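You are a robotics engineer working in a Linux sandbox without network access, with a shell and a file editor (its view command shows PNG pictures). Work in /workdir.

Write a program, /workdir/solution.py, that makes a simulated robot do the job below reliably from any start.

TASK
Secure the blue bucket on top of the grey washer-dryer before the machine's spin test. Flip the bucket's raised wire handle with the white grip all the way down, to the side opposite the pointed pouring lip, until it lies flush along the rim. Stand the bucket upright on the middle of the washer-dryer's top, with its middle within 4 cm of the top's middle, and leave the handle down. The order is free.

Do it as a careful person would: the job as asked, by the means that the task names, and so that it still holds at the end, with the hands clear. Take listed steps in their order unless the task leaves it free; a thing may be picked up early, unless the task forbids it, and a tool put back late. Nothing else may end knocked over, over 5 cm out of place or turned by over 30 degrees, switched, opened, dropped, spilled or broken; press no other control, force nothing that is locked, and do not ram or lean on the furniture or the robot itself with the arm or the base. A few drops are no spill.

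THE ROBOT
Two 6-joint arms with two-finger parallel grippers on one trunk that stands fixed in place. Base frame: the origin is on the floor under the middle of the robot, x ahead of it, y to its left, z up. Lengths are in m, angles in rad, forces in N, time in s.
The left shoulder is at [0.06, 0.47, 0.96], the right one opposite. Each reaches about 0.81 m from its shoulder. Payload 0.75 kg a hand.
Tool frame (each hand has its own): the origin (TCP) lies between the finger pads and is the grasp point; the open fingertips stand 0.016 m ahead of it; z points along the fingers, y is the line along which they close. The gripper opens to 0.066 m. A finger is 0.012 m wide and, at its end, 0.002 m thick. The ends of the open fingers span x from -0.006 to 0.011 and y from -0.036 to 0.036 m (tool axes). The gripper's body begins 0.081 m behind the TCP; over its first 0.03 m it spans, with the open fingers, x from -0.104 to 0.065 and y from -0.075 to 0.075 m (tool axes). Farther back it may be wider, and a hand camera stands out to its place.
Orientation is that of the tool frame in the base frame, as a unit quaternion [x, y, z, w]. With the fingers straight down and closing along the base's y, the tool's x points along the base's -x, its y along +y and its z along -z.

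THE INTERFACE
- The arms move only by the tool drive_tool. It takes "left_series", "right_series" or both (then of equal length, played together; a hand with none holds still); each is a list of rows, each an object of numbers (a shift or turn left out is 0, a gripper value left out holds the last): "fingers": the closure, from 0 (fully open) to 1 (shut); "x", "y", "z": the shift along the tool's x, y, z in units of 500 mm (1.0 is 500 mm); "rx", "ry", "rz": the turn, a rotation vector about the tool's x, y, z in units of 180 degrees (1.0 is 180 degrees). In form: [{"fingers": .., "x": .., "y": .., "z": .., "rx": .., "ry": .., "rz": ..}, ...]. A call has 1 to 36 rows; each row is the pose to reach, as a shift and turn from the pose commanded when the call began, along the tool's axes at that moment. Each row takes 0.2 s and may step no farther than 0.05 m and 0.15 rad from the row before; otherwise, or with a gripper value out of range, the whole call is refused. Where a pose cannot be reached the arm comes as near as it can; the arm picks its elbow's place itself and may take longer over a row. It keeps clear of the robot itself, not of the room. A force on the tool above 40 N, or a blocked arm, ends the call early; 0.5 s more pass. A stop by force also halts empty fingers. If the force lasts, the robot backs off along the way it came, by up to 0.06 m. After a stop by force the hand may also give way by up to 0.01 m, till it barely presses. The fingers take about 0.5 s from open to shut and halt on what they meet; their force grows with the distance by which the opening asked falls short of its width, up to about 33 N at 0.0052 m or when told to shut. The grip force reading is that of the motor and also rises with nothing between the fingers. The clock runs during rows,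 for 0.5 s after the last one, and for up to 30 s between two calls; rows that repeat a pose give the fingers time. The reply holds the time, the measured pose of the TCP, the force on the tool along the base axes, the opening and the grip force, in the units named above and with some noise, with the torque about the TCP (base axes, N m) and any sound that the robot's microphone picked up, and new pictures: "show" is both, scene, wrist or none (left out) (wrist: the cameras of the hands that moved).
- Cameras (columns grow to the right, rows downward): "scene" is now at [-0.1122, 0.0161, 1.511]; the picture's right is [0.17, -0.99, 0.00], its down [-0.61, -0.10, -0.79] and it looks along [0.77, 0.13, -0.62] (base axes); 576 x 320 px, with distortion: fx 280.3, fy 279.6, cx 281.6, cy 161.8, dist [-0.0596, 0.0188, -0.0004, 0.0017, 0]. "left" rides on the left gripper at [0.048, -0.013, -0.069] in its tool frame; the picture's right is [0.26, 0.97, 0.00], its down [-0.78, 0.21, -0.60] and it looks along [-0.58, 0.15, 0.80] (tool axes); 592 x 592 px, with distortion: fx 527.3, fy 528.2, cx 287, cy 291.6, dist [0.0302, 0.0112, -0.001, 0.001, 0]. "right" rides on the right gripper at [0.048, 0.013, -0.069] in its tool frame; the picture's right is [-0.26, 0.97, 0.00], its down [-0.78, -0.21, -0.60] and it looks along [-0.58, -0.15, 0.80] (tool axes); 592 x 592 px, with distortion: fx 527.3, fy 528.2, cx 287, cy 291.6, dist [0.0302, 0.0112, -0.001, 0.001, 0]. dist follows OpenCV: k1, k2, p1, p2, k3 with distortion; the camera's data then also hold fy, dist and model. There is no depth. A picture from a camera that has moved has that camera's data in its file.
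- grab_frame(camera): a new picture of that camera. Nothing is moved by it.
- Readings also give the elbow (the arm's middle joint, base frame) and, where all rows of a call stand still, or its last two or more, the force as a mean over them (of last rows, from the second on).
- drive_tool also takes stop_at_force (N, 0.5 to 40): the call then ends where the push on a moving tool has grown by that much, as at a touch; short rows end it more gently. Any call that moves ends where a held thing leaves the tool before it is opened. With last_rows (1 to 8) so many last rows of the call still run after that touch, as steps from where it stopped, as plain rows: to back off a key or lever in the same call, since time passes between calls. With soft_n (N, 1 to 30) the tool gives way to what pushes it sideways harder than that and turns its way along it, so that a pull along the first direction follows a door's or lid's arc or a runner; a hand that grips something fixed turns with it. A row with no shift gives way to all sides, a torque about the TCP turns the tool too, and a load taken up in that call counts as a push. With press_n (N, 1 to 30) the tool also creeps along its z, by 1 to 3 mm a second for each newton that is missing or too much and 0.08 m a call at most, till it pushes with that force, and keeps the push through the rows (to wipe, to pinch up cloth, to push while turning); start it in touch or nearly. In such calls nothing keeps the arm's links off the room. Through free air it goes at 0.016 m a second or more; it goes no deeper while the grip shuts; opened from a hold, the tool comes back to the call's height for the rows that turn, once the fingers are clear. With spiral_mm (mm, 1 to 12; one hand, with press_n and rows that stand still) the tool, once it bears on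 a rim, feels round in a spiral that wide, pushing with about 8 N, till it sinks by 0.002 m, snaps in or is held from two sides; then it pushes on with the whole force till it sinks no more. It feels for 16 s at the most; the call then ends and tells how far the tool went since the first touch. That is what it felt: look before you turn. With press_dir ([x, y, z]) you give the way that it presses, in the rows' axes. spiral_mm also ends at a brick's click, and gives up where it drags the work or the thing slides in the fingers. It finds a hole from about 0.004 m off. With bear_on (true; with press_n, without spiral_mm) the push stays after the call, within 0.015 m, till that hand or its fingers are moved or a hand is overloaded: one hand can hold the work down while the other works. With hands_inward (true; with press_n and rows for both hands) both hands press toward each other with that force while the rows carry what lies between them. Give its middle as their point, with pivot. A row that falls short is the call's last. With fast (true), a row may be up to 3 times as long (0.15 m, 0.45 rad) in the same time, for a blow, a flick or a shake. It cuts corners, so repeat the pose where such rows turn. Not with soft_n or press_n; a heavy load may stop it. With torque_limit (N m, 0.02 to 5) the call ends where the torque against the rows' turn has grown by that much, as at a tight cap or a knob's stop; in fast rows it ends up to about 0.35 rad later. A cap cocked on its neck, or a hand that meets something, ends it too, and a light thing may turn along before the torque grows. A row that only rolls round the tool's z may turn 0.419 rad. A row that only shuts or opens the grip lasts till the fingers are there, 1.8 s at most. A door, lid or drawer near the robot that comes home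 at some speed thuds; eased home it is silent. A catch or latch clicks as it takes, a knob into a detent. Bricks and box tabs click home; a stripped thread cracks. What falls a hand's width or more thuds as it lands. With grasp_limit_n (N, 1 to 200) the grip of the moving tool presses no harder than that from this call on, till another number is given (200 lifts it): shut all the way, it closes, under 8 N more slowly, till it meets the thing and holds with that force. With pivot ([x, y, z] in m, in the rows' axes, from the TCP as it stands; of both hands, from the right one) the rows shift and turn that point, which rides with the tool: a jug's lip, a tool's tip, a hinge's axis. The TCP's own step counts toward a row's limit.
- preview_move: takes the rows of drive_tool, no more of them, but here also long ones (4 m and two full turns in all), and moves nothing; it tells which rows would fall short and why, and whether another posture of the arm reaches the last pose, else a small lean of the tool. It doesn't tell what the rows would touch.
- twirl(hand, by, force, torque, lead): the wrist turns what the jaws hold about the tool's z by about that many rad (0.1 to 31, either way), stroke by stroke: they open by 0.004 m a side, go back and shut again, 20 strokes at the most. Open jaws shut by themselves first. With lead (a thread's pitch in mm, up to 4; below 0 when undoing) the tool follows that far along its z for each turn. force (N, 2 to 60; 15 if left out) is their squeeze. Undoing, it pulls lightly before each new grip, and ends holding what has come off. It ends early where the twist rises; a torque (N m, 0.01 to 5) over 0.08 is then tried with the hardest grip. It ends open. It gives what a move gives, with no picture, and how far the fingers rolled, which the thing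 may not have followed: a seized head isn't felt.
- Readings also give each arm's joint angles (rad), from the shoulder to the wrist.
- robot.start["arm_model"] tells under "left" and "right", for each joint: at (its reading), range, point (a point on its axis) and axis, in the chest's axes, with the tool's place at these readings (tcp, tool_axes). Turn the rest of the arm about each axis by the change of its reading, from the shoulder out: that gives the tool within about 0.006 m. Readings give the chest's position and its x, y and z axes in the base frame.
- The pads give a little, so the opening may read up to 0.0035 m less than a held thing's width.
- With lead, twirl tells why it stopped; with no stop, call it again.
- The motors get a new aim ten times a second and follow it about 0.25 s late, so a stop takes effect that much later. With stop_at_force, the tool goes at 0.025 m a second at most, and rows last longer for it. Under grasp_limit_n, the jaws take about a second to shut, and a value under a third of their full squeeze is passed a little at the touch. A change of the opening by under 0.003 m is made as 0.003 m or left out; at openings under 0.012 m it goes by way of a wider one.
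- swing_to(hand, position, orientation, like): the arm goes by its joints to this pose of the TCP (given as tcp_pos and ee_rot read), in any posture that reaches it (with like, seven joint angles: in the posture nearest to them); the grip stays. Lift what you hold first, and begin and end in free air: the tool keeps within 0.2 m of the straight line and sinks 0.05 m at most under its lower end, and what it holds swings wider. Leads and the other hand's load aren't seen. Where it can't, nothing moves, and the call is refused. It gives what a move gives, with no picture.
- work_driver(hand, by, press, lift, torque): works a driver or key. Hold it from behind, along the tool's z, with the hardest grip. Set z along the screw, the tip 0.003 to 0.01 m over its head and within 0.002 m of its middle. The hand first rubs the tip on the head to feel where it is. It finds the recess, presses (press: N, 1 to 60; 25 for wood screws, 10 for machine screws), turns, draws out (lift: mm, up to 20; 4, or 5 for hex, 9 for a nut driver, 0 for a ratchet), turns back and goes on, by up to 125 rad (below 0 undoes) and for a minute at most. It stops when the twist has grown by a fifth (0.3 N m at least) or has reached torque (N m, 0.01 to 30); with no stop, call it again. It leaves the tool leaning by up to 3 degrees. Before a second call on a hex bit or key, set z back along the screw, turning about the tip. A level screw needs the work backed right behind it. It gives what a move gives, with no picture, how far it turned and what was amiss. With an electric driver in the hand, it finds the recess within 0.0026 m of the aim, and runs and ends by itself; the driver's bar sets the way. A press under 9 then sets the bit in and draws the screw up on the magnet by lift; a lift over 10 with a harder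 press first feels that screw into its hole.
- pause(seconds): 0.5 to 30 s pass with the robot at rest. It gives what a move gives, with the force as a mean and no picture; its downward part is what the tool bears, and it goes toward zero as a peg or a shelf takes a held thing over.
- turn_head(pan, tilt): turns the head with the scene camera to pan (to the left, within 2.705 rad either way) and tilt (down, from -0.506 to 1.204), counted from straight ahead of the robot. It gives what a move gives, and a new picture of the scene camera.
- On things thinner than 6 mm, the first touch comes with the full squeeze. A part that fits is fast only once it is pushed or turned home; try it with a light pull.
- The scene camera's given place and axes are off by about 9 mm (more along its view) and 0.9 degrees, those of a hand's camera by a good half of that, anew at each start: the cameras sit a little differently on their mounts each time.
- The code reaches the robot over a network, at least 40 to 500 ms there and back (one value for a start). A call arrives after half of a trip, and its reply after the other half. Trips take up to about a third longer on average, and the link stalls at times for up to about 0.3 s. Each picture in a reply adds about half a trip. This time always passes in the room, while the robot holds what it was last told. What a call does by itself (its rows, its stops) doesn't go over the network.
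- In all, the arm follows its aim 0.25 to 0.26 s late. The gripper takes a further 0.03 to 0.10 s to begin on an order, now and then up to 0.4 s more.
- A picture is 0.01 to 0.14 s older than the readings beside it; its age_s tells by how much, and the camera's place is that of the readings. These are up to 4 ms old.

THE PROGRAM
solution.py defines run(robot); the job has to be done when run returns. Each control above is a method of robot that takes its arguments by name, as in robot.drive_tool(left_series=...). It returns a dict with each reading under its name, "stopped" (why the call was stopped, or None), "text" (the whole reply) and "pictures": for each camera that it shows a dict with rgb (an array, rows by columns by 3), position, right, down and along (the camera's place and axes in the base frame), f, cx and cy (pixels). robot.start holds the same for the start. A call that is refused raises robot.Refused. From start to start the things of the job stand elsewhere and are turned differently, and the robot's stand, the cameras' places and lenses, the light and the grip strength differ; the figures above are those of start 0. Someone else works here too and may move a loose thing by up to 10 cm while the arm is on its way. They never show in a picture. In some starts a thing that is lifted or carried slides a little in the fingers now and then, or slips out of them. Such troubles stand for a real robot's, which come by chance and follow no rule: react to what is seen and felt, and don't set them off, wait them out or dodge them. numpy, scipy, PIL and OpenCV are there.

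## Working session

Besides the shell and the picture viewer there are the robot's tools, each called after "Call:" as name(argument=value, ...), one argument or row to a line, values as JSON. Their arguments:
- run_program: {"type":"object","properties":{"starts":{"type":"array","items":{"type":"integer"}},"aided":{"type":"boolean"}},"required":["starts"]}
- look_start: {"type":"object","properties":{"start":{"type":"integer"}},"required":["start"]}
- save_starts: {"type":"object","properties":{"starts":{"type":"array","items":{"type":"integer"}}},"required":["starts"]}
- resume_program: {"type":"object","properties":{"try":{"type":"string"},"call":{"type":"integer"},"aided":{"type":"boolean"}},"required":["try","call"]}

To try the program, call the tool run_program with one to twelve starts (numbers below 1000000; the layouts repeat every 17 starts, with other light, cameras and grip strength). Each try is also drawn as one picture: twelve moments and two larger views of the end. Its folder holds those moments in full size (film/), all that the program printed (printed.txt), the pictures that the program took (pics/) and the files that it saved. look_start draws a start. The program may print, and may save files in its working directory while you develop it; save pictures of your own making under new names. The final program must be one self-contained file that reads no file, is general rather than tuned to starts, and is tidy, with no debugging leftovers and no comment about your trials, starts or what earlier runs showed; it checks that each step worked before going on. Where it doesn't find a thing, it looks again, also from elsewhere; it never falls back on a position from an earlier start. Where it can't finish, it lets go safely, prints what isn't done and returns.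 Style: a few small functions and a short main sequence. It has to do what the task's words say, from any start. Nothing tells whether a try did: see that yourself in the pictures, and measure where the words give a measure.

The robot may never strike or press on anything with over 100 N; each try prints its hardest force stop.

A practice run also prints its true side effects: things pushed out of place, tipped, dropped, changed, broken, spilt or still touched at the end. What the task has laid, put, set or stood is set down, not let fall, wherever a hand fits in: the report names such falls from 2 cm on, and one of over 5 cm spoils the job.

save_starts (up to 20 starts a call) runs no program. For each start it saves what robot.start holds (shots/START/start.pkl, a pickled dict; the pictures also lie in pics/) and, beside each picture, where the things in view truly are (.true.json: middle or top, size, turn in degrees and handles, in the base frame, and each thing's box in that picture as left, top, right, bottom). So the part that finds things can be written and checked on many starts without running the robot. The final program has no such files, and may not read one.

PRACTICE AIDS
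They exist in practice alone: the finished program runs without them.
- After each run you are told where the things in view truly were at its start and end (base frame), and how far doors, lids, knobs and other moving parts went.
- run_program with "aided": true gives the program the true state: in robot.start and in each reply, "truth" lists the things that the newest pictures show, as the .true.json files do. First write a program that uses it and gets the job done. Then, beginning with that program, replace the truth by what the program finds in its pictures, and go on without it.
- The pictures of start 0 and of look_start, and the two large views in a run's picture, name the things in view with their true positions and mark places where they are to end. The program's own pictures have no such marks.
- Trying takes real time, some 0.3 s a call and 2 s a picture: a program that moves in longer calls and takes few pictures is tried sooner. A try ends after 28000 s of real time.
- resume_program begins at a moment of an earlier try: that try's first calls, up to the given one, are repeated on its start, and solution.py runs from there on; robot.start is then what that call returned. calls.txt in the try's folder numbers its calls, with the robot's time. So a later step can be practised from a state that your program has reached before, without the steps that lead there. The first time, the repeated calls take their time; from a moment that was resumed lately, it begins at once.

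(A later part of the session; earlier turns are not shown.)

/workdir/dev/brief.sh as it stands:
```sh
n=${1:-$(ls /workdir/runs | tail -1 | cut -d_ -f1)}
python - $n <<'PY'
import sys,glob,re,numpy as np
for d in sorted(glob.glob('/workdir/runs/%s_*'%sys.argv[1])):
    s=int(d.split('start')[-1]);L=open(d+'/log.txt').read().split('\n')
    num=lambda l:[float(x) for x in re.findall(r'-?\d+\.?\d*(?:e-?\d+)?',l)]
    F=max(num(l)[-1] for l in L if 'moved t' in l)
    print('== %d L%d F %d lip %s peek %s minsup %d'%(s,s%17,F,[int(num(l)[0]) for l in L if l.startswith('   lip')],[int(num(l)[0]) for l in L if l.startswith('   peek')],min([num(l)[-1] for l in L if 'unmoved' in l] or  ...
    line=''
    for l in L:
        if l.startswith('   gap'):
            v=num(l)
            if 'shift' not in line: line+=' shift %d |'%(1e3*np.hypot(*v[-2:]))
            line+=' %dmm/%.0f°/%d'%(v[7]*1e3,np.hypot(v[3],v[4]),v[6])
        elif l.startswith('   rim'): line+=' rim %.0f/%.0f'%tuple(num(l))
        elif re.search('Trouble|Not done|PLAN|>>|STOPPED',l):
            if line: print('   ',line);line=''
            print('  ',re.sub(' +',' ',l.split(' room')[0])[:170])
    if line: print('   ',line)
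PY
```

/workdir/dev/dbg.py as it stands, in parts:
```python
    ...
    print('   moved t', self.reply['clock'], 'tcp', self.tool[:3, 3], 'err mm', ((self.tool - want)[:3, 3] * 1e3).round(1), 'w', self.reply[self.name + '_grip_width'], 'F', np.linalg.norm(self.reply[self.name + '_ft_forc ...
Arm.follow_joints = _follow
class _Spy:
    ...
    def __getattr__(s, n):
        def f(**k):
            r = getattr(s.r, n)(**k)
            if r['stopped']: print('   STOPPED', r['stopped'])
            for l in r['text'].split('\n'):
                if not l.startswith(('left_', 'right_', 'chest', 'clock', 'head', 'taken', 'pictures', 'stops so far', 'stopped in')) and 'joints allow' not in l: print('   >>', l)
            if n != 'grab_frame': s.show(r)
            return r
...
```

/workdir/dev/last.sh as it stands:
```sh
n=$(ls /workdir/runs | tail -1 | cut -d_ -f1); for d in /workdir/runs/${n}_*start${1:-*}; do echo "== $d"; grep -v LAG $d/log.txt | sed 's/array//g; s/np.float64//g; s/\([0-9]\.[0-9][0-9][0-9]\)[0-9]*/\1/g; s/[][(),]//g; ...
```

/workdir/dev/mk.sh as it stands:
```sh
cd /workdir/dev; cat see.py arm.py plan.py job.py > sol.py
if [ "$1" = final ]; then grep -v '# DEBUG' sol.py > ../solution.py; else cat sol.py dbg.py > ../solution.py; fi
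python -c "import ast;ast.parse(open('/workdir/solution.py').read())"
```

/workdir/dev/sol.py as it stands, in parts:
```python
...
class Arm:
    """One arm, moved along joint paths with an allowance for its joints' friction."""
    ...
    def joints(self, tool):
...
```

Call:
run_program(
  starts=[110,112,113,114,118,119,120,122,123,126,127,133],
)

```text
start 110: the program ran to its end; ended at 83 s after 42 calls; force stops 0; side effects: none; picture: runs/017_start110/film.png
truly, at the start (base frame, m): bucket handle middle [0.539, 0.143, 1.23], turned to 0.0 degrees (shut 93.0, open -93.0); bucket middle [0.539, 0.143, 0.984], turned -14.0 degrees; grey washer-dryer power button middle [0.337, 0.391, 0.817], slid to -0.0 (shut 0.0, open 0.002); masking tape strip middle [0.368, -0.478, 0.792], turned -90.0 degrees; grey washer-dryer program dial middle [0.327, 0.336, 0.797], turned to 45.0 degrees (shut 0.0, open 315.0); white washer soap drawer middle [0.423, -0.468, 0.77], slid to 0.0 (shut 0.0, open 0.17); masking tape strip middle [0.338, 0.221, 0.831], turned -90.0 degrees; white washer program dial middle [0.358, -0.669, 0.777], turned to 108.0 degrees (shut 0.0, open 324.0)
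truly, at the end (base frame, m): bucket handle middle [0.616, 0.085, 1.09], turned to 93.0 degrees (shut 93.0, open -93.0); bucket middle [0.636, 0.216, 0.984], turned -9.0 degrees; masking tape strip middle [0.368, -0.478, 0.792], turned -90.0 degrees; white washer soap drawer middle [0.423, -0.468, 0.77], slid to 0.0 (shut 0.0, open 0.17); white washer program dial middle [0.358, -0.669, 0.777], turned to 108.0 degrees (shut 0.0, open 324.0)
truly, parts that move: bucket handle turns from 93 (shut) to -93 (open) degrees: 0 at the start, 0 to 93 on the way, 93 at the end; grey washer-dryer power button slides from 0 (shut) to 2 (open) mm: -0 at the start, -0 to -0 on the way, -0 at the end; grey washer-dryer program dial turns from 0 (shut) to 315 (open) degrees: 45 at the start, 45 to 45 on the way, 45 at the end; white washer soap drawer slides from 0 (shut) to 170 (open) mm: 0 at the start, 0 to 0 on the way, 0 at the end; white washer program dial turns from 0 (shut) to 324 (open) degrees: 108 at the start, 108 to 108 on the way, 108 at the end; grey washer-dryer spin dial turns from -90 (shut) to 90 (open) degrees: 30 at the start, 30 to 30 on the way, 30 at the end

start 112: the program ran to its end; ended at 76 s after 36 calls; force stops 0; side effects: none; picture: runs/017_start112/film.png
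truly, at the start (base frame, m): bucket handle middle [0.483, 0.174, 1.23], turned to 0.0 degrees (shut 93.0, open -93.0); bucket middle [0.483, 0.174, 0.984], turned -5.0 degrees; masking tape strip middle [0.318, -0.478, 0.792], turned -90.0 degrees; grey washer-dryer program dial middle [0.277, 0.336, 0.797], turned to 45.0 degrees (shut 0.0, open 315.0); white washer soap drawer middle [0.373, -0.468, 0.77], slid to 0.0 (shut 0.0, open 0.17); masking tape strip middle [0.288, 0.221, 0.831], turned -90.0 degrees; white washer program dial middle [0.308, -0.669, 0.777], turned to 108.0 degrees (shut 0.0, open 324.0)
truly, at the end (base frame, m): bucket handle middle [0.567, 0.083, 1.09], turned to 93.0 degrees (shut 93.0, open -93.0); bucket middle [0.589, 0.213, 0.984], turned -10.0 degrees; grey washer-dryer top top [0.601, 0.215, 0.852], turned -90.0 degrees; masking tape strip middle [0.318, -0.478, 0.792], turned -90.0 degrees; white washer soap drawer middle [0.373, -0.468, 0.77], slid to 0.0 (shut 0.0, open 0.17); white washer program dial middle [0.308, -0.669, 0.777], turned to 108.0 degrees (shut 0.0, open 324.0)
truly, parts that move: bucket handle turns from 93 (shut) to -93 (open) degrees: 0 at the start, 0 to 93 on the way, 93 at the end; grey washer-dryer program dial turns from 0 (shut) to 315 (open) degrees: 45 at the start, 45 to 45 on the way, 45 at the end; white washer soap drawer slides from 0 (shut) to 170 (open) mm: 0 at the start, 0 to 0 on the way, 0 at the end; white washer program dial turns from 0 (shut) to 324 (open) degrees: 108 at the start, 108 to 108 on the way, 108 at the end; grey washer-dryer spin dial turns from -90 (shut) to 90 (open) degrees: 30 at the start, 30 to 30 on the way, 30 at the end

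start 113: the program ran to its end; ended at 78 s after 37 calls; force stops 0; side effects: none; picture: runs/017_start113/film.png
truly, at the start (base frame, m): bucket handle middle [0.447, 0.07, 1.23], turned to 0.0 degrees (shut 93.0, open -93.0); bucket middle [0.447, 0.07, 0.984], turned 150.0 degrees; masking tape strip middle [0.318, -0.478, 0.792], turned -90.0 degrees; grey washer-dryer program dial middle [0.277, 0.336, 0.797], turned to 45.0 degrees (shut 0.0, open 315.0); white washer soap drawer middle [0.373, -0.468, 0.77], slid to 0.0 (shut 0.0, open 0.17); masking tape strip middle [0.288, 0.221, 0.831], turned -90.0 degrees; white washer program dial middle [0.308, -0.669, 0.777], turned to 108.0 degrees (shut 0.0, open 324.0)
truly, at the end (base frame, m): bucket handle middle [0.671, 0.323, 1.09], turned to 93.0 degrees (shut 93.0, open -93.0); bucket middle [0.575, 0.231, 0.984], turned 134.0 degrees; masking tape strip middle [0.318, -0.478, 0.792], turned -90.0 degrees; white washer soap drawer middle [0.373, -0.468, 0.77], slid to 0.0 (shut 0.0, open 0.17); white washer program dial middle [0.308, -0.669, 0.777], turned to 108.0 degrees (shut 0.0, open 324.0)
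truly, parts that move: bucket handle turns from 93 (shut) to -93 (open) degrees: 0 at the start, 0 to 93 on the way, 93 at the end; grey washer-dryer program dial turns from 0 (shut) to 315 (open) degrees: 45 at the start, 45 to 45 on the way, 45 at the end; white washer soap drawer slides from 0 (shut) to 170 (open) mm: 0 at the start, 0 to 0 on the way, 0 at the end; white washer program dial turns from 0 (shut) to 324 (open) degrees: 108 at the start, 108 to 108 on the way, 108 at the end; grey washer-dryer spin dial turns from -90 (shut) to 90 (open) degrees: 30 at the start, 30 to 30 on the way, 30 at the end; grey washer-dryer start button slides from 0 (shut) to 2 (open) mm: -0 at the start, -0 to -0 on the way, -0 at the end; grey washer-dryer prewash button slides from 0 (shut) to 2 (open) mm: -0 at the start, -0 to -0 on the way, -0 at the end; grey washer-dryer rinse plus button slides from 0 (shut) to 2 (open) mm: -0 at the start, -0 to -0 on the way, -0 at the end

start 114: the program ran to its end; ended at 99 s after 44 calls; force stops 0; side effects: none; picture: runs/017_start114/film.png
truly, at the start (base frame, m): bucket handle middle [0.513, 0.064, 1.23], turned to 0.0 degrees (shut 93.0, open -93.0); bucket middle [0.513, 0.064, 0.984], turned -37.0 degrees; masking tape strip middle [0.318, -0.528, 0.792], turned -90.0 degrees; white washer soap drawer middle [0.373, -0.518, 0.77], slid to 0.0 (shut 0.0, open 0.17); grey washer-dryer program dial middle [0.277, 0.286, 0.797], turned to 45.0 degrees (shut 0.0, open 315.0); masking tape strip middle [0.288, 0.171, 0.831], turned -90.0 degrees
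truly, at the end (base frame, m): bucket handle middle [0.503, 0.063, 1.09], turned to 93.0 degrees (shut 93.0, open -93.0); bucket middle [0.591, 0.163, 0.984], turned -41.0 degrees; masking tape strip middle [0.318, -0.528, 0.792], turned -90.0 degrees; white washer soap drawer middle [0.373, -0.518, 0.77], slid to 0.0 (shut 0.0, open 0.17)
truly, parts that move: bucket handle turns from 93 (shut) to -93 (open) degrees: 0 at the start, 0 to 93 on the way, 93 at the end; white washer soap drawer slides from 0 (shut) to 170 (open) mm: 0 at the start, 0 to 0 on the way, 0 at the end; grey washer-dryer program dial turns from 0 (shut) to 315 (open) degrees: 45 at the start, 45 to 45 on the way, 45 at the end; grey washer-dryer drum light button slides from 0 (shut) to 2 (open) mm: -0 at the start, -0 to -0 on the way, -0 at the end; grey washer-dryer spin dial turns from -90 (shut) to 90 (open) degrees: 30 at the start, 30 to 30 on the way, 30 at the end; grey washer-dryer rinse plus button slides from 0 (shut) to 2 (open) mm: -0 at the start, -0 to -0 on the way, -0 at the end; grey washer-dryer delay button slides from 0 (shut) to 2 (open) mm: -0 at the start, -0 to -0 on the way, -0 at the end; grey washer-dryer prewash button slides from 0 (shut) to 2 (open) mm: -0 at the start, -0 to -0 on the way, -0 at the end

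start 118: the program ran to its end; ended at 72 s after 36 calls; force stops 0; side effects: none; picture: runs/017_start118/film.png
truly, at the start (base frame, m): bucket handle middle [0.473, 0.072, 1.23], turned to 0.0 degrees (shut 93.0, open -93.0); bucket middle [0.473, 0.072, 0.984], turned -33.0 degrees; masking tape strip middle [0.318, -0.528, 0.792], turned -90.0 degrees; white washer soap drawer middle [0.373, -0.518, 0.77], slid to 0.0 (shut 0.0, open 0.17); grey washer-dryer program dial middle [0.277, 0.286, 0.797], turned to 45.0 degrees (shut 0.0, open 315.0); masking tape strip middle [0.288, 0.171, 0.831], turned -90.0 degrees
truly, at the end (base frame, m): bucket handle middle [0.508, 0.058, 1.09], turned to 93.0 degrees (shut 93.0, open -93.0); bucket middle [0.587, 0.165, 0.984], turned -36.0 degrees; masking tape strip middle [0.318, -0.528, 0.792], turned -90.0 degrees; white washer soap drawer middle [0.373, -0.518, 0.77], slid to 0.0 (shut 0.0, open 0.17)
truly, parts that move: bucket handle turns from 93 (shut) to -93 (open) degrees: 0 at the start, 0 to 93 on the way, 93 at the end; white washer soap drawer slides from 0 (shut) to 170 (open) mm: 0 at the start, 0 to 0 on the way, 0 at the end; grey washer-dryer program dial turns from 0 (shut) to 315 (open) degrees: 45 at the start, 45 to 45 on the way, 45 at the end; grey washer-dryer spin dial turns from -90 (shut) to 90 (open) degrees: 30 at the start, 30 to 30 on the way, 30 at the end

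start 119: the program ran to its end; ended at 96 s after 57 calls; force stops 0; side effects: none; picture: runs/017_start119/film.png
truly, at the start (base frame, m): bucket handle middle [0.466, 0.072, 1.23], turned to 0.0 degrees (shut 93.0, open -93.0); bucket middle [0.466, 0.072, 0.984], turned -72.0 degrees; grey washer-dryer power button middle [0.337, 0.391, 0.817], slid to -0.0 (shut 0.0, open 0.002); masking tape strip middle [0.368, -0.478, 0.792], turned -90.0 degrees; grey washer-dryer program dial middle [0.327, 0.336, 0.797], turned to 45.0 degrees (shut 0.0, open 315.0); white washer soap drawer middle [0.423, -0.468, 0.77], slid to 0.0 (shut 0.0, open 0.17); masking tape strip middle [0.338, 0.221, 0.831], turned -90.0 degrees; grey washer-dryer delay button middle [0.337, 0.267, 0.784], slid to -0.0 (shut 0.0, open 0.002); white washer program dial middle [0.358, -0.669, 0.777], turned to 108.0 degrees (shut 0.0, open 324.0); grey washer-dryer rinse plus button middle [0.337, 0.233, 0.784], slid to -0.0 (shut 0.0, open 0.002)
truly, at the end (base frame, m): bucket handle middle [0.554, 0.11, 1.09], turned to 93.0 degrees (shut 93.0, open -93.0); bucket middle [0.636, 0.215, 0.984], turned -38.0 degrees; masking tape strip middle [0.368, -0.478, 0.792], turned -90.0 degrees; white washer soap drawer middle [0.423, -0.468, 0.77], slid to 0.0 (shut 0.0, open 0.17); white washer program dial middle [0.358, -0.669, 0.777], turned to 108.0 degrees (shut 0.0, open 324.0)
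truly, parts that move: bucket handle turns from 93 (shut) to -93 (open) degrees: 0 at the start, 0 to 93 on the way, 93 at the end; grey washer-dryer power button slides from 0 (shut) to 2 (open) mm: -0 at the start, -0 to -0 on the way, -0 at the end; grey washer-dryer program dial turns from 0 (shut) to 315 (open) degrees: 45 at the start, 45 to 45 on the way, 45 at the end; white washer soap drawer slides from 0 (shut) to 170 (open) mm: 0 at the start, 0 to 0 on the way, 0 at the end; grey washer-dryer delay button slides from 0 (shut) to 2 (open) mm: -0 at the start, -0 to -0 on the way, -0 at the end; white washer program dial turns from 0 (shut) to 324 (open) degrees: 108 at the start, 108 to 108 on the way, 108 at the end; grey washer-dryer rinse plus button slides from 0 (shut) to 2 (open) mm: -0 at the start, -0 to -0 on the way, -0 at the end; grey washer-dryer spin dial turns from -90 (shut) to 90 (open) degrees: 30 at the start, 30 to 30 on the way, 30 at the end

start 120: the program ran to its end; ended at 71 s after 37 calls; force stops 0; side effects: none; picture: runs/017_start120/film.png
truly, at the start (base frame, m): bucket handle middle [0.49, 0.047, 1.23], turned to 0.0 degrees (shut 93.0, open -93.0); bucket middle [0.49, 0.047, 0.984], turned -156.0 degrees; grey washer-dryer power button middle [0.337, 0.341, 0.817], slid to -0.0 (shut 0.0, open 0.002); masking tape strip middle [0.368, -0.528, 0.792], turned -90.0 degrees; grey washer-dryer program dial middle [0.327, 0.286, 0.797], turned to 45.0 degrees (shut 0.0, open 315.0); white washer soap drawer middle [0.423, -0.518, 0.77], slid to 0.0 (shut 0.0, open 0.17); masking tape strip middle [0.338, 0.171, 0.831], turned -90.0 degrees
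truly, at the end (base frame, m): bucket handle middle [0.604, 0.291, 1.09], turned to 93.0 degrees (shut 93.0, open -93.0); bucket middle [0.646, 0.165, 0.984], turned -162.0 degrees
truly, parts that move: bucket handle turns from 93 (shut) to -93 (open) degrees: 0 at the start, 0 to 93 on the way, 93 at the end; grey washer-dryer power button slides from 0 (shut) to 2 (open) mm: -0 at the start, -0 to -0 on the way, -0 at the end; grey washer-dryer program dial turns from 0 (shut) to 315 (open) degrees: 45 at the start, 45 to 45 on the way, 45 at the end; white washer soap drawer slides from 0 (shut) to 170 (open) mm: 0 at the start, 0 to 0 on the way, 0 at the end; grey washer-dryer spin dial turns from -90 (shut) to 90 (open) degrees: 30 at the start, 30 to 30 on the way, 30 at the end; grey washer-dryer drum light button slides from 0 (shut) to 2 (open) mm: -0 at the start, -0 to -0 on the way, -0 at the end; grey washer-dryer start button slides from 0 (shut) to 2 (open) mm: -0 at the start, -0 to -0 on the way, -0 at the end; grey washer-dryer prewash button slides from 0 (shut) to 2 (open) mm: -0 at the start, -0 to -0 on the way, -0 at the end

start 122: the program ran to its end; ended at 125 s after 62 calls; force stops 1, the hardest at 40 N; side effects: none; picture: runs/017_start122/film.png
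truly, at the start (base frame, m): bucket handle middle [0.421, -0.006, 1.23], turned to 0.0 degrees (shut 93.0, open -93.0); bucket middle [0.421, -0.006, 0.984], turned -84.0 degrees; slim washer power button middle [0.326, 0.679, 0.801], slid to -0.0 (shut 0.0, open 0.002); masking tape strip middle [0.318, -0.678, 0.792], turned -90.0 degrees; slim washer prewash button middle [0.326, 0.713, 0.799], slid to -0.0 (shut 0.0, open 0.002); white washer soap drawer middle [0.373, -0.668, 0.77], slid to 0.0 (shut 0.0, open 0.17)
truly, at the end (base frame, m): bucket handle middle [0.48, -0.055, 1.09], turned to 93.0 degrees (shut 93.0, open -93.0); bucket middle [0.595, 0.011, 0.984], turned -60.0 degrees; masking tape strip middle [0.318, -0.678, 0.792], turned -90.0 degrees; white washer soap drawer middle [0.373, -0.668, 0.77], slid to 0.0 (shut 0.0, open 0.17)
truly, parts that move: bucket handle turns from 93 (shut) to -93 (open) degrees: 0 at the start, 0 to 93 on the way, 93 at the end; slim washer power button slides from 0 (shut) to 2 (open) mm: -0 at the start, -0 to -0 on the way, -0 at the end; slim washer prewash button slides from 0 (shut) to 2 (open) mm: -0 at the start, -0 to -0 on the way, -0 at the end; white washer soap drawer slides from 0 (shut) to 170 (open) mm: 0 at the start, 0 to 0 on the way, 0 at the end; grey washer-dryer program dial turns from 0 (shut) to 315 (open) degrees: 45 at the start, 45 to 45 on the way, 45 at the end; grey washer-dryer delay button slides from 0 (shut) to 2 (open) mm: -0 at the start, -0 to -0 on the way, -0 at the end; grey washer-dryer spin dial turns from -90 (shut) to 90 (open) degrees: 30 at the start, 30 to 30 on the way, 30 at the end

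start 123: the program ran to its end; ended at 66 s after 36 calls; force stops 0; side effects: none; picture: runs/017_start123/film.png
truly, at the start (base frame, m): bucket handle middle [0.571, 0.106, 1.23], turned to 0.0 degrees (shut 93.0, open -93.0); bucket middle [0.571, 0.106, 0.984], turned -29.0 degrees; masking tape strip middle [0.318, -0.478, 0.792], turned -90.0 degrees; grey washer-dryer program dial middle [0.277, 0.336, 0.797], turned to 45.0 degrees (shut 0.0, open 315.0); white washer soap drawer middle [0.373, -0.468, 0.77], slid to 0.0 (shut 0.0, open 0.17); masking tape strip middle [0.288, 0.221, 0.831], turned -90.0 degrees; white washer program dial middle [0.308, -0.669, 0.777], turned to 108.0 degrees (shut 0.0, open 324.0); grey washer-dryer rinse plus button middle [0.287, 0.233, 0.784], slid to -0.0 (shut 0.0, open 0.002)
truly, at the end (base frame, m): bucket handle middle [0.536, 0.094, 1.09], turned to 93.0 degrees (shut 93.0, open -93.0); bucket middle [0.593, 0.213, 0.984], turned -26.0 degrees; masking tape strip middle [0.318, -0.478, 0.792], turned -90.0 degrees; white washer soap drawer middle [0.373, -0.468, 0.77], slid to 0.0 (shut 0.0, open 0.17); white washer program dial middle [0.308, -0.669, 0.777], turned to 108.0 degrees (shut 0.0, open 324.0)
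truly, parts that move: bucket handle turns from 93 (shut) to -93 (open) degrees: 0 at the start, 0 to 93 on the way, 93 at the end; grey washer-dryer program dial turns from 0 (shut) to 315 (open) degrees: 45 at the start, 45 to 45 on the way, 45 at the end; white washer soap drawer slides from 0 (shut) to 170 (open) mm: 0 at the start, 0 to 0 on the way, 0 at the end; white washer program dial turns from 0 (shut) to 324 (open) degrees: 108 at the start, 108 to 108 on the way, 108 at the end; grey washer-dryer rinse plus button slides from 0 (shut) to 2 (open) mm: -0 at the start, -0 to -0 on the way, -0 at the end; grey washer-dryer prewash button slides from 0 (shut) to 2 (open) mm: -0 at the start, -0 to -0 on the way, -0 at the end; grey washer-dryer spin dial turns from -90 (shut) to 90 (open) degrees: 30 at the start, 30 to 30 on the way, 30 at the end; grey washer-dryer start button slides from 0 (shut) to 2 (open) mm: -0 at the start, -0 to -0 on the way, -0 at the end

start 126: the program ran to its end; ended at 75 s after 36 calls; force stops 0; side effects: none; picture: runs/017_start126/film.png
truly, at the start (base frame, m): bucket handle middle [0.491, 0.097, 1.23], turned to 0.0 degrees (shut 93.0, open -93.0); bucket middle [0.491, 0.097, 0.984], turned -20.0 degrees; masking tape strip middle [0.318, -0.578, 0.792], turned -90.0 degrees; white washer soap drawer middle [0.373, -0.568, 0.77], slid to 0.0 (shut 0.0, open 0.17); grey washer-dryer program dial middle [0.277, 0.236, 0.797], turned to 45.0 degrees (shut 0.0, open 315.0)
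truly, at the end (base frame, m): bucket handle middle [0.552, -0.013, 1.09], turned to 93.0 degrees (shut 93.0, open -93.0); bucket middle [0.59, 0.114, 0.984], turned -16.0 degrees; masking tape strip middle [0.318, -0.578, 0.792], turned -90.0 degrees; white washer soap drawer middle [0.373, -0.568, 0.77], slid to 0.0 (shut 0.0, open 0.17)
truly, parts that move: bucket handle turns from 93 (shut) to -93 (open) degrees: 0 at the start, 0 to 93 on the way, 93 at the end; white washer soap drawer slides from 0 (shut) to 170 (open) mm: 0 at the start, 0 to 0 on the way, 0 at the end; grey washer-dryer program dial turns from 0 (shut) to 315 (open) degrees: 45 at the start, 45 to 45 on the way, 45 at the end; grey washer-dryer spin dial turns from -90 (shut) to 90 (open) degrees: 30 at the start, 30 to 30 on the way, 30 at the end

start 127: the program ran to its end; ended at 65 s after 36 calls; force stops 0; side effects: none; picture: runs/017_start127/film.png
truly, at the start (base frame, m): bucket handle middle [0.539, 0.143, 1.23], turned to 0.0 degrees (shut 93.0, open -93.0); bucket middle [0.539, 0.143, 0.984], turned -14.0 degrees; grey washer-dryer power button middle [0.337, 0.391, 0.817], slid to -0.0 (shut 0.0, open 0.002); masking tape strip middle [0.368, -0.478, 0.792], turned -90.0 degrees; grey washer-dryer program dial middle [0.327, 0.336, 0.797], turned to 45.0 degrees (shut 0.0, open 315.0); white washer soap drawer middle [0.423, -0.468, 0.77], slid to 0.0 (shut 0.0, open 0.17); masking tape strip middle [0.338, 0.221, 0.831], turned -90.0 degrees; grey washer-dryer delay button middle [0.337, 0.267, 0.784], slid to -0.0 (shut 0.0, open 0.002); white washer program dial middle [0.358, -0.669, 0.777], turned to 108.0 degrees (shut 0.0, open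 324.0)
truly, at the end (base frame, m): bucket handle middle [0.58, 0.098, 1.09], turned to 93.0 degrees (shut 93.0, open -93.0); bucket middle [0.64, 0.216, 0.984], turned -27.0 degrees; masking tape strip middle [0.368, -0.478, 0.792], turned -90.0 degrees; white washer soap drawer middle [0.423, -0.468, 0.77], slid to 0.0 (shut 0.0, open 0.17); white washer program dial middle [0.358, -0.669, 0.777], turned to 108.0 degrees (shut 0.0, open 324.0)
truly, parts that move: bucket handle turns from 93 (shut) to -93 (open) degrees: 0 at the start, 0 to 93 on the way, 93 at the end; grey washer-dryer power button slides from 0 (shut) to 2 (open) mm: -0 at the start, -0 to -0 on the way, -0 at the end; grey washer-dryer program dial turns from 0 (shut) to 315 (open) degrees: 45 at the start, 45 to 45 on the way, 45 at the end; white washer soap drawer slides from 0 (shut) to 170 (open) mm: 0 at the start, 0 to 0 on the way, 0 at the end; grey washer-dryer delay button slides from 0 (shut) to 2 (open) mm: -0 at the start, -0 to -0 on the way, -0 at the end; white washer program dial turns from 0 (shut) to 324 (open) degrees: 108 at the start, 108 to 108 on the way, 108 at the end; grey washer-dryer spin dial turns from -90 (shut) to 90 (open) degrees: 30 at the start, 30 to 30 on the way, 30 at the end

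start 133: the program ran to its end; ended at 85 s after 44 calls; force stops 0; side effects: none; picture: runs/017_start133/film.png
truly, at the start (base frame, m): bucket handle middle [0.531, 0.041, 1.23], turned to 0.0 degrees (shut 93.0, open -93.0); bucket middle [0.531, 0.041, 0.984], turned -41.0 degrees; masking tape strip middle [0.318, -0.578, 0.792], turned -90.0 degrees; white washer soap drawer middle [0.373, -0.568, 0.77], slid to 0.0 (shut 0.0, open 0.17); grey washer-dryer program dial middle [0.277, 0.236, 0.797], turned to 45.0 degrees (shut 0.0, open 315.0)
truly, at the end (base frame, m): bucket handle middle [0.489, 0.025, 1.09], turned to 93.0 degrees (shut 93.0, open -93.0); bucket middle [0.585, 0.116, 0.984], turned -46.0 degrees; grey washer-dryer top top [0.601, 0.115, 0.852], turned -90.0 degrees; masking tape strip middle [0.318, -0.578, 0.792], turned -90.0 degrees; white washer soap drawer middle [0.373, -0.568, 0.77], slid to 0.0 (shut 0.0, open 0.17)
truly, parts that move: bucket handle turns from 93 (shut) to -93 (open) degrees: 0 at the start, 0 to 93 on the way, 93 at the end; white washer soap drawer slides from 0 (shut) to 170 (open) mm: 0 at the start, 0 to 0 on the way, 0 at the end; grey washer-dryer program dial turns from 0 (shut) to 315 (open) degrees: 45 at the start, 45 to 45 on the way, 45 at the end; grey washer-dryer rinse plus button slides from 0 (shut) to 2 (open) mm: -0 at the start, -0 to -0 on the way, -0 at the end; grey washer-dryer prewash button slides from 0 (shut) to 2 (open) mm: -0 at the start, -0 to -0 on the way, -0 at the end; grey washer-dryer delay button slides from 0 (shut) to 2 (open) mm: -0 at the start, -0 to -0 on the way, -0 at the end; grey washer-dryer start button slides from 0 (shut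) to 2 (open) mm: -0 at the start, -0 to -0 on the way, -0 at the end; grey washer-dryer spin dial turns from -90 (shut) to 90 (open) degrees: 30 at the start, 30 to 30 on the way, 30 at the end
```

```bash
cd /workdir && sh dev/brief.sh
```

```text
== 110 L8 F 34 lip [40, 23, 10, 24] peek [] minsup 99
   PLAN left side -106 bearing -125 (abs 129) lean 18 slant -15 turn 0 left 0.000
   Trouble: the bucket has been moved
   PLAN left side -104 bearing -125 (abs 131) lean 18 slant -15 turn -0 left 0.000
     rim -10/17 shift 12 | 13mm/5°/87 12mm/2°/88 13mm/0°/83 16mm/0°/86 2mm/1°/84
== 112 L10 F 26 lip [55, 32, 22] peek [] minsup 98
   PLAN left side -94 bearing -125 (abs 141) lean 16 slant -0 turn 0 left 0.000
     rim 4/16 shift 18 | 14mm/1°/99 3mm/2°/105 5mm/2°/103 11mm/1°/86 13mm/1°/87
== 113 L11 F 28 lip [22, 17, 15] peek [] minsup 71
   PLAN left side 62 bearing 105 (abs 167) lean 16 slant 0 turn -0 left 0.000
     rim -3/17 shift 21 | 6mm/1°/91 15mm/1°/86 1mm/3°/79 3mm/0°/79 2mm/1°/73
== 114 L12 F 33 lip [19, 19, 52, 32, 22] peek [86] minsup 102
   PLAN left side -126 bearing -105 (abs 129) lean 16 slant 0 turn -0 left 0.000
     rim -10/5 shift 26 | 7mm/2°/94 12mm/1°/88 13mm/0°/86 13mm/1°/89 13mm/0°/84
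== 118 L16 F 31 lip [23, 20, 13] peek [] minsup 98
   PLAN left side -126 bearing -115 (abs 119) lean 18 slant -15 turn 0 left 0.000
     rim 14/14 shift 7 | 13mm/4°/89 13mm/2°/92 12mm/2°/84 12mm/1°/95 10mm/1°/89
== 119 L0 F 35 lip [24, 13, 18, 17] peek [] minsup 87
   PLAN left side -158 bearing -105 (abs 97) lean 18 slant -15 turn 30 left 0.000
     rim -7/17 shift 11 | 9mm/3°/86 13mm/1°/83 -5mm/3°/92 -8mm/3°/101
    STOPPED stopped in row 6 (left hand): the held thing left the tool; the commanded pose is now the measured one
   Trouble: the left arm was stopped: stopped in row 6 (left hand): the held thing left the tool; the commanded pose is now the measured one
   PLAN left side -126 bearing -105 (abs 129) lean 18 slant -15 turn 0 left 0.000
     rim -4/15 shift 4 | 5mm/2°/91 11mm/2°/98 10mm/1°/89 12mm/0°/84 13mm/0°/92
== 120 L1 F 29 lip [46, 27, 23] peek [] minsup 81
   PLAN left side 114 bearing 55 (abs 169) lean 19 slant 30 turn 0 left 0.000
     rim 2/17 shift 6 | 2mm/2°/79 1mm/4°/73 2mm/7°/86 12mm/3°/76 10mm/1°/85
== 122 L3 F 36 lip [20, 18, 12, 10] peek [] minsup 62
   PLAN left side -172 bearing -115 (abs 73) lean 19 slant -30 turn 30 left 0.000
     rim 0/4 shift 21 | 18mm/2°/66 12mm/1°/73 -2mm/3°/84 0mm/3°/89
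    STOPPED stopped in row 12 (left hand): the force on the tool passed its limit at 40 N (the readings are from after the stop); the commanded pose is now the measured one
   Trouble: the left arm was stopped: stopped in row 12 (left hand): the force on the tool passed its limit at 40 N (the readings are from after the stop); the commanded pos
   PLAN left side -146 bearing -105 (abs 109) lean 19 slant -30 turn -0 left 0.000
     rim -4/5 shift 15 | 10mm/2°/75 9mm/1°/77 13mm/1°/81 13mm/1°/82 14mm/0°/79
== 123 L4 F 27 lip [24, 28, 22] peek [] minsup 100
   PLAN left side -118 bearing -125 (abs 117) lean 18 slant -15 turn -0 left 0.000
     rim -8/15 shift 7 | 4mm/2°/92 14mm/1°/90 7mm/0°/83 12mm/1°/86 18mm/0°/83
== 126 L7 F 34 lip [44, 26, 28] peek [] minsup 110
   PLAN left side -112 bearing -155 (abs 93) lean 19 slant -30 turn -0 left 0.000
     rim 1/6 shift 3 | 2mm/3°/105 13mm/1°/99 11mm/1°/95 11mm/1°/96 8mm/0°/103
== 127 L8 F 36 lip [43, 30, 16] peek [] minsup 102
   PLAN left side -104 bearing -135 (abs 121) lean 18 slant -15 turn 0 left 0.000
     rim -6/14 shift 34 | 14mm/5°/88 11mm/2°/82 14mm/1°/82 12mm/0°/86 12mm/0°/86
== 133 L14 F 30 lip [15, 15, 65, 27, 20] peek [71] minsup 78
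   PLAN left side -132 bearing -105 (abs 123) lean 18 slant -15 turn 0 left 0.000
     rim 3/18 shift 15 | 0mm/4°/77 0mm/4°/79 2mm/2°/86 17mm/1°/90 7mm/1°/89
```

```bash
cd /workdir && for s in 119 122 127 113; do sh dev/last.sh $s | sed -n '/PLAN/,$p' | grep -v unmoved | head -24; done
```

```text
PLAN left side -158 bearing -105 abs 97 lean 18 slant -15 turn 30 left 0.000 room 0.036-0.586 0.089 1.384 -0.055 1.273 -0.743-0.307 0.268 1.138 0.044 1.339 -0.995
 moved t 33.1 tcp 0.422 0.222 1.151 err mm 2. -1. -7.3 w 0.066 F 18.0
 moved t 35.2 tcp 0.426 0.219 1.143 err mm 1.6 0.4 -0.2 w 0.066 F 7.0
 rim -7.1 17.202
 moved t 37.6 tcp 0.439 0.2 1.101 err mm -0.8 0.3 0.4 w 0.066 F 9.0
 moved t 40.7 tcp 0.439 0.201 1.114 err mm -0.8 0.6 -5.3 w 0.016 F 27.0
 gap 0.456 0.078 0.866 1.028 -2.449 0. 86.786 0.009 rimshift -0.01 -0.005
 moved t 42.1 tcp 0.446 0.205 1.115 err mm 1.4 0.5 0.1 w 0.016 F 27.0
 gap 0.457 0.079 0.867 0.181 -0.648 0. 83.608 0.013 rimshift 0. -0.
 moved t 45.7 tcp 0.497 0.267 1.117 err mm -1.7 -2.3 2.9 w 0.014 F 23.0
 gap 0.543 0.146 0.851 0.826 -2.486 0. 92.460 -0.005 rimshift 0.077 0.064
 moved t 49.2 tcp 0.559 0.332 1.132 err mm 0.4 1.6 -2. w 0.004 F 34.0
 gap 0.651 0.237 0.849 0.835 -2.704 0. 101.556 -0.008 rimshift 0.185 0.155
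 STOPPED stopped in row 6 left hand: the held thing left the tool; the commanded pose is now the measured one
 moved t 54.6 tcp 0.518 0.329 1.169 err mm -1.4 0.1 -42.4 w 0.0 F 10.0
 moved t 62.4 tcp 0.492 0.604 1.402 err mm -6.2 -1.6 3. w 0.0 F 5.0
Trouble: the left arm was stopped: stopped in row 6 left hand: the held thing left the tool; the commanded pose is now the measured one
 lip 18.915
LOOK 0.631 0.217 0.852 Bucketfoot=0.642 0.235 0.852 side=4.084 handle=1.623
PLAN left side -126 bearing -105 abs 129 lean 18 slant -15 turn 0 left 0.000 room 0.036-0.28 0.305 1.083 0.047 1.357 -1.002-0.327 0.28 1.12 0.066 1.347 -1.05 
 moved t 71.1 tcp 0.538 0.336 1.152 err mm 1.3 -2.9 -6.8 w 0.065 F 28.0
 moved t 73.2 tcp 0.544 0.338 1.143 err mm 1.6 -0.8 -0.2 w 0.065 F 4.0
 rim -3.9 15.083
 moved t 75.6 tcp 0.563 0.333 1.101 err mm -0.4 0.8 1. w 0.065 F 9.0
PLAN left side -172 bearing -115 abs 73 lean 19 slant -30 turn 30 left 0.000 room 0.032-0.707 0.161 1.357 -0.07 1.016 2.66 -0.66 0.445 0.934 0.227 1.194 2.143
 moved t 42.4 tcp 0.42 0.15 1.141 err mm -2. 0. -10.5 w 0.066 F 6.0
 moved t 45.3 tcp 0.431 0.142 1.139 err mm 2.1 -1.2 0.2 w 0.066 F 7.0
 rim 0.1 3.822
 moved t 48.7 tcp 0.448 0.123 1.098 err mm 0. 0.1 -1.1 w 0.066 F 8.0
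 moved t 52.3 tcp 0.449 0.124 1.111 err mm -0. 0.7 -3.6 w 0.007 F 24.0
 gap 0.398 -0.003 0.874 -0.886 -1.903 0. 66.956 0.018 rimshift -0.021 0.001
 moved t 54.4 tcp 0.467 0.125 1.104 err mm 0.2 -0.1 -0.2 w 0.007 F 25.0
 gap 0.413 -0.003 0.867 -0.915 -1.064 0. 73.386 0.012 rimshift -0.003 0.001
 moved t 57.3 tcp 0.514 0.142 1.109 err mm -2.7 -3.3 5.2 w 0.006 F 23.0
 gap 0.49 0.015 0.855 -0.217 -3.052 0. 84.909 -0.002 rimshift 0.065 0.016
 moved t 60.7 tcp 0.567 0.149 1.125 err mm 0.7 0.2 -1.6 w 0.007 F 31.0
 gap 0.575 0.035 0.858 2.863 -1.189 0. 89.801 0.000 rimshift 0.159 0.022
 STOPPED stopped in row 12 left hand: the force on the tool passed its limit at 40 N the readings are from after the stop; the commanded pose is now the measured one
 moved t 68.9 tcp 0.53 0.172 1.112 err mm -3.9 3.4 -49.2 w 0.066 F 28.0
 moved t 79.7 tcp 0.49 0.606 1.404 err mm -8.2 0.2 4.7 w 0.066 F 4.0
Trouble: the left arm was stopped: stopped in row 12 left hand: the force on the tool passed its limit at 40 N the readings are from after the stop; the commanded pose is
 lip 12.479
LOOK 0.575 0.017 0.852 Bucketfoot=0.582 0.039 0.852 side=3.735 handle=1.623
PLAN left side -146 bearing -105 abs 109 lean 19 slant -30 turn -0 left 0.000 room 0.030-0.666 0.398 1.008 0.292 1.195 2.022-0.713 0.437 0.946 0.313 1.231 1.983
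 moved t 91.2 tcp 0.511 0.166 1.148 err mm 7.7 -1. -4.3 w 0.066 F 25.0
 moved t 93.9 tcp 0.513 0.167 1.138 err mm 0.2 1. -0.7 w 0.066 F 8.0
 rim -4.3 5.084
 moved t 96.8 tcp 0.539 0.16 1.097 err mm -0.7 -0.1 -1.5 w 0.066 F 7.0
PLAN left side -104 bearing -135 abs 121 lean 18 slant -15 turn 0 left 0.000 room 0.036-0.541 0.068 1.41 0.096 1.275 -1.133-0.281 0.295 1.098 -0.008 1.349 -0.862
 moved t 33.1 tcp 0.437 0.258 1.154 err mm 1.9 -1.1 -4.6 w 0.065 F 6.0
 moved t 35.2 tcp 0.442 0.256 1.145 err mm 0.8 -1.1 1.2 w 0.065 F 7.0
 rim -5.6 14.458
 moved t 37.8 tcp 0.461 0.247 1.1 err mm -0.2 0.2 -0.4 w 0.065 F 5.0
 moved t 41.1 tcp 0.463 0.249 1.114 err mm 0.4 0.7 -1.9 w 0.005 F 23.0
 gap 0.513 0.116 0.875 -2.314 -4.097 0. 88.137 0.014 rimshift -0.031 -0.015
 moved t 43.0 tcp 0.486 0.266 1.113 err mm -0.5 -1.1 -0.7 w 0.005 F 25.0
 gap 0.524 0.139 0.867 -1.058 -1.21 0. 82.027 0.011 rimshift -0.007 0.003
 moved t 46.0 tcp 0.54 0.302 1.115 err mm -0.6 0.8 -0.7 w 0.005 F 29.0
 gap 0.572 0.177 0.867 -0.485 -0.247 0. 82.637 0.014 rimshift 0.045 0.038
 moved t 48.9 tcp 0.592 0.338 1.114 err mm 0. 0.2 -0.4 w 0.005 F 36.0
 gap 0.625 0.216 0.865 0.116 -0.344 0. 86.656 0.012 rimshift 0.098 0.074
 moved t 50.1 tcp 0.591 0.338 1.115 err mm 0.3 1.4 -0.6 w 0.005 F 36.0
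 gap 0.624 0.216 0.865 0.038 -0.348 0. 86.578 0.012 rimshift 0.098 0.074
 moved t 52.5 tcp 0.591 0.338 1.102 err mm -0.3 -0.5 4.4 w 0.005 F 34.0
 moved t 57.5 tcp 0.563 0.344 1.109 err mm -5.4 0.7 -52. w 0.065 F 27.0
 moved t 64.9 tcp 0.491 0.603 1.404 err mm -7.3 -2.1 4.9 w 0.065 F 11.0
 lip 16.834
LOOK 0.624 0.211 0.852 Bucketfoot=0.627 0.213 0.852 side=4.363 handle=1.623
PLAN left side 62 bearing 105 abs 167 lean 16 slant 0 turn -0 left 0.000 room 0.036-1.052 0.207 1.198 0.204 1.545 -2.382-0.557 0.183 1.232 0.09 1.462 -1.899
 moved t 43.2 tcp 0.306 0.102 1.153 err mm 3.7 1.1 -8.3 w 0.065 F 24.0
 moved t 45.2 tcp 0.305 0.099 1.149 err mm -2. -0.8 3.5 w 0.065 F 22.0
 rim -3.4 17.143
 moved t 48.1 tcp 0.322 0.095 1.098 err mm -0.8 -0.4 -1.4 w 0.065 F 22.0
 moved t 51.8 tcp 0.323 0.095 1.109 err mm 0.9 -0.8 -8.5 w 0.006 F 28.0
 gap 0.442 0.05 0.86 0.723 0.182 0. 91.886 0.006 rimshift -0.003 -0.021
 moved t 54.1 tcp 0.326 0.114 1.116 err mm -0.4 0.1 1.1 w 0.006 F 25.0
 gap 0.446 0.067 0.868 0.245 -0.74 0. 86.012 0.015 rimshift -0.003 -0.001
 moved t 58.1 tcp 0.399 0.188 1.125 err mm -0.1 0.5 10.6 w 0.007 F 13.0
 gap 0.5 0.112 0.86 -2.96 1.649 0. 79.952 0.001 rimshift 0.062 0.058
 moved t 63.5 tcp 0.481 0.277 1.127 err mm 1.2 -2.1 -7.1 w 0.007 F 26.0
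 gap 0.587 0.208 0.856 0.173 0.037 0. 79.829 0.003 rimshift 0.141 0.139
 moved t 64.8 tcp 0.484 0.283 1.135 err mm 2.1 1.4 -2. w 0.007 F 28.0
 gap 0.587 0.225 0.857 0.666 1.112 0. 73.839 0.002 rimshift 0.146 0.155
 moved t 66.9 tcp 0.482 0.285 1.129 err mm -1.6 1.8 3. w 0.007 F 25.0
 moved t 70.5 tcp 0.466 0.288 1.193 err mm 2.3 -0. -0.6 w 0.066 F 27.0
 moved t 78.3 tcp 0.486 0.603 1.407 err mm -11.5 -2.1 7.5 w 0.066 F 4.0
 lip 15.152
LOOK 0.588 0.213 0.852 Bucketfoot=0.577 0.228 0.852 side=1.082 handle=1.623
```

```bash
cd /workdir && tail -14 runs/017_start127/calls.txt | cut -c1-400; grep -n "" runs/017_start119/calls.txt | sed -n 28,36p | cut -c1-300; ls runs/017_start127/film
```

```text
23 41.2 s grab_frame
24 43.0 s drive_tool
25 43.1 s grab_frame
26 46.0 s drive_tool
27 46.1 s grab_frame
28 48.9 s drive_tool
29 49.0 s grab_frame
30 50.1 s drive_tool
31 50.2 s grab_frame
32 52.5 s drive_tool
33 54.1 s drive_tool
34 57.5 s drive_tool
35 64.9 s drive_tool
36 65.0 s grab_frame
28:28 49.2 s drive_tool
29:29 49.3 s grab_frame
30:30 51.4 s drive_tool
31:31 54.6 s drive_tool
32:32 62.4 s drive_tool
33:33 62.5 s grab_frame
34:34 65.1 s drive_tool
35:35 71.1 s drive_tool
36:36 71.2 s grab_frame
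00_0s.png
01_7s.png
02_10s.png
03_13s.png
04_24s.png
05_33s.png
06_38s.png
07_43s.png
08_49s.png
09_50s.png
10_65s.png
11_65s.png
```

```bash
cd /workdir/dev && python - <<'EOF'
s=open('dbg.py').read()
s=s.replace("Arm.follow_joints = _follow", """    print('      J', self.joints(self.tool), 'dJ', np.atleast_2d(path)[-1] - self.joints(self.tool), 'travel', self.travel, 'Fv', self.reply[self.name + '_ft_force'])
Arm.follow_joints = _follow""")
s=s.replace(" and 'joints allow' not in l: print('   >>', l)", ": print('   ..' if 'joints allow' in l else '   >>', l)")
open('dbg.py','w').write(s)
EOF
sh mk.sh
```

```text
(no output)
```

Call:
run_program(
  starts=[127,122,119],
  aided=true,
)

```text
start 127: the program ran to its end; ended at 85 s after 42 calls; force stops 0; side effects: none; picture: runs/018_start127/film.png
truly, at the start (base frame, m): bucket handle middle [0.539, 0.143, 1.23], turned to 0.0 degrees (shut 93.0, open -93.0); bucket middle [0.539, 0.143, 0.984], turned -14.0 degrees; grey washer-dryer power button middle [0.337, 0.391, 0.817], slid to -0.0 (shut 0.0, open 0.002); masking tape strip middle [0.368, -0.478, 0.792], turned -90.0 degrees; grey washer-dryer program dial middle [0.327, 0.336, 0.797], turned to 45.0 degrees (shut 0.0, open 315.0); white washer soap drawer middle [0.423, -0.468, 0.77], slid to 0.0 (shut 0.0, open 0.17); masking tape strip middle [0.338, 0.221, 0.831], turned -90.0 degrees; grey washer-dryer delay button middle [0.337, 0.267, 0.784], slid to -0.0 (shut 0.0, open 0.002); white washer program dial middle [0.358, -0.669, 0.777], turned to 108.0 degrees (shut 0.0, open 324.0)
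truly, at the end (base frame, m): bucket handle middle [0.598, 0.091, 1.09], turned to 93.0 degrees (shut 93.0, open -93.0); bucket middle [0.637, 0.218, 0.984], turned -17.0 degrees; masking tape strip middle [0.368, -0.478, 0.792], turned -90.0 degrees; white washer soap drawer middle [0.423, -0.468, 0.77], slid to 0.0 (shut 0.0, open 0.17); white washer program dial middle [0.358, -0.669, 0.777], turned to 108.0 degrees (shut 0.0, open 324.0)
truly, parts that move: bucket handle turns from 93 (shut) to -93 (open) degrees: 0 at the start, 0 to 93 on the way, 93 at the end; grey washer-dryer power button slides from 0 (shut) to 2 (open) mm: -0 at the start, -0 to -0 on the way, -0 at the end; grey washer-dryer program dial turns from 0 (shut) to 315 (open) degrees: 45 at the start, 45 to 45 on the way, 45 at the end; white washer soap drawer slides from 0 (shut) to 170 (open) mm: 0 at the start, 0 to 0 on the way, 0 at the end; grey washer-dryer delay button slides from 0 (shut) to 2 (open) mm: -0 at the start, -0 to -0 on the way, -0 at the end; white washer program dial turns from 0 (shut) to 324 (open) degrees: 108 at the start, 108 to 108 on the way, 108 at the end; grey washer-dryer spin dial turns from -90 (shut) to 90 (open) degrees: 30 at the start, 30 to 30 on the way, 30 at the end

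start 122: the program ran to its end; ended at 102 s after 45 calls; force stops 0; side effects: none; picture: runs/018_start122/film.png
truly, at the start (base frame, m): bucket handle middle [0.421, -0.006, 1.23], turned to 0.0 degrees (shut 93.0, open -93.0); bucket middle [0.421, -0.006, 0.984], turned -84.0 degrees; slim washer power button middle [0.326, 0.679, 0.801], slid to -0.0 (shut 0.0, open 0.002); masking tape strip middle [0.318, -0.678, 0.792], turned -90.0 degrees; slim washer prewash button middle [0.326, 0.713, 0.799], slid to -0.0 (shut 0.0, open 0.002); white washer soap drawer middle [0.373, -0.668, 0.77], slid to 0.0 (shut 0.0, open 0.17)
truly, at the end (base frame, m): bucket handle middle [0.466, -0.041, 1.09], turned to 93.0 degrees (shut 93.0, open -93.0); bucket middle [0.588, 0.011, 0.984], turned -67.0 degrees; masking tape strip middle [0.318, -0.678, 0.792], turned -90.0 degrees; white washer soap drawer middle [0.373, -0.668, 0.77], slid to 0.0 (shut 0.0, open 0.17)
truly, parts that move: bucket handle turns from 93 (shut) to -93 (open) degrees: 0 at the start, 0 to 93 on the way, 93 at the end; slim washer power button slides from 0 (shut) to 2 (open) mm: -0 at the start, -0 to -0 on the way, -0 at the end; slim washer prewash button slides from 0 (shut) to 2 (open) mm: -0 at the start, -0 to -0 on the way, -0 at the end; white washer soap drawer slides from 0 (shut) to 170 (open) mm: 0 at the start, 0 to 0 on the way, 0 at the end; grey washer-dryer program dial turns from 0 (shut) to 315 (open) degrees: 45 at the start, 45 to 45 on the way, 45 at the end; grey washer-dryer delay button slides from 0 (shut) to 2 (open) mm: -0 at the start, -0 to -0 on the way, -0 at the end; grey washer-dryer spin dial turns from -90 (shut) to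 90 (open) degrees: 30 at the start, 30 to 30 on the way, 30 at the end

start 119: the program ran to its end; ended at 62 s after 36 calls; force stops 0; side effects: none; picture: runs/018_start119/film.png
truly, at the start (base frame, m): bucket handle middle [0.466, 0.072, 1.23], turned to 0.0 degrees (shut 93.0, open -93.0); bucket middle [0.466, 0.072, 0.984], turned -72.0 degrees; grey washer-dryer power button middle [0.337, 0.391, 0.817], slid to -0.0 (shut 0.0, open 0.002); masking tape strip middle [0.368, -0.478, 0.792], turned -90.0 degrees; grey washer-dryer program dial middle [0.327, 0.336, 0.797], turned to 45.0 degrees (shut 0.0, open 315.0); white washer soap drawer middle [0.423, -0.468, 0.77], slid to 0.0 (shut 0.0, open 0.17); masking tape strip middle [0.338, 0.221, 0.831], turned -90.0 degrees; grey washer-dryer delay button middle [0.337, 0.267, 0.784], slid to -0.0 (shut 0.0, open 0.002); white washer program dial middle [0.358, -0.669, 0.777], turned to 108.0 degrees (shut 0.0, open 324.0); grey washer-dryer rinse plus button middle [0.337, 0.233, 0.784], slid to -0.0 (shut 0.0, open 0.002)
truly, at the end (base frame, m): bucket handle middle [0.551, 0.121, 1.09], turned to 93.0 degrees (shut 93.0, open -93.0); bucket middle [0.634, 0.225, 0.984], turned -39.0 degrees; grey washer-dryer top top [0.651, 0.215, 0.852], turned -90.0 degrees; masking tape strip middle [0.368, -0.478, 0.792], turned -90.0 degrees; white washer soap drawer middle [0.423, -0.468, 0.77], slid to 0.0 (shut 0.0, open 0.17); white washer program dial middle [0.358, -0.669, 0.777], turned to 108.0 degrees (shut 0.0, open 324.0)
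truly, parts that move: bucket handle turns from 93 (shut) to -93 (open) degrees: 0 at the start, 0 to 93 on the way, 93 at the end; grey washer-dryer power button slides from 0 (shut) to 2 (open) mm: -0 at the start, -0 to -0 on the way, -0 at the end; grey washer-dryer program dial turns from 0 (shut) to 315 (open) degrees: 45 at the start, 45 to 45 on the way, 45 at the end; white washer soap drawer slides from 0 (shut) to 170 (open) mm: 0 at the start, 0 to 0 on the way, 0 at the end; grey washer-dryer delay button slides from 0 (shut) to 2 (open) mm: -0 at the start, -0 to -0 on the way, -0 at the end; white washer program dial turns from 0 (shut) to 324 (open) degrees: 108 at the start, 108 to 108 on the way, 108 at the end; grey washer-dryer rinse plus button slides from 0 (shut) to 2 (open) mm: -0 at the start, -0 to -0 on the way, -0 at the end; grey washer-dryer spin dial turns from -90 (shut) to 90 (open) degrees: 30 at the start, 30 to 30 on the way, 30 at the end
```

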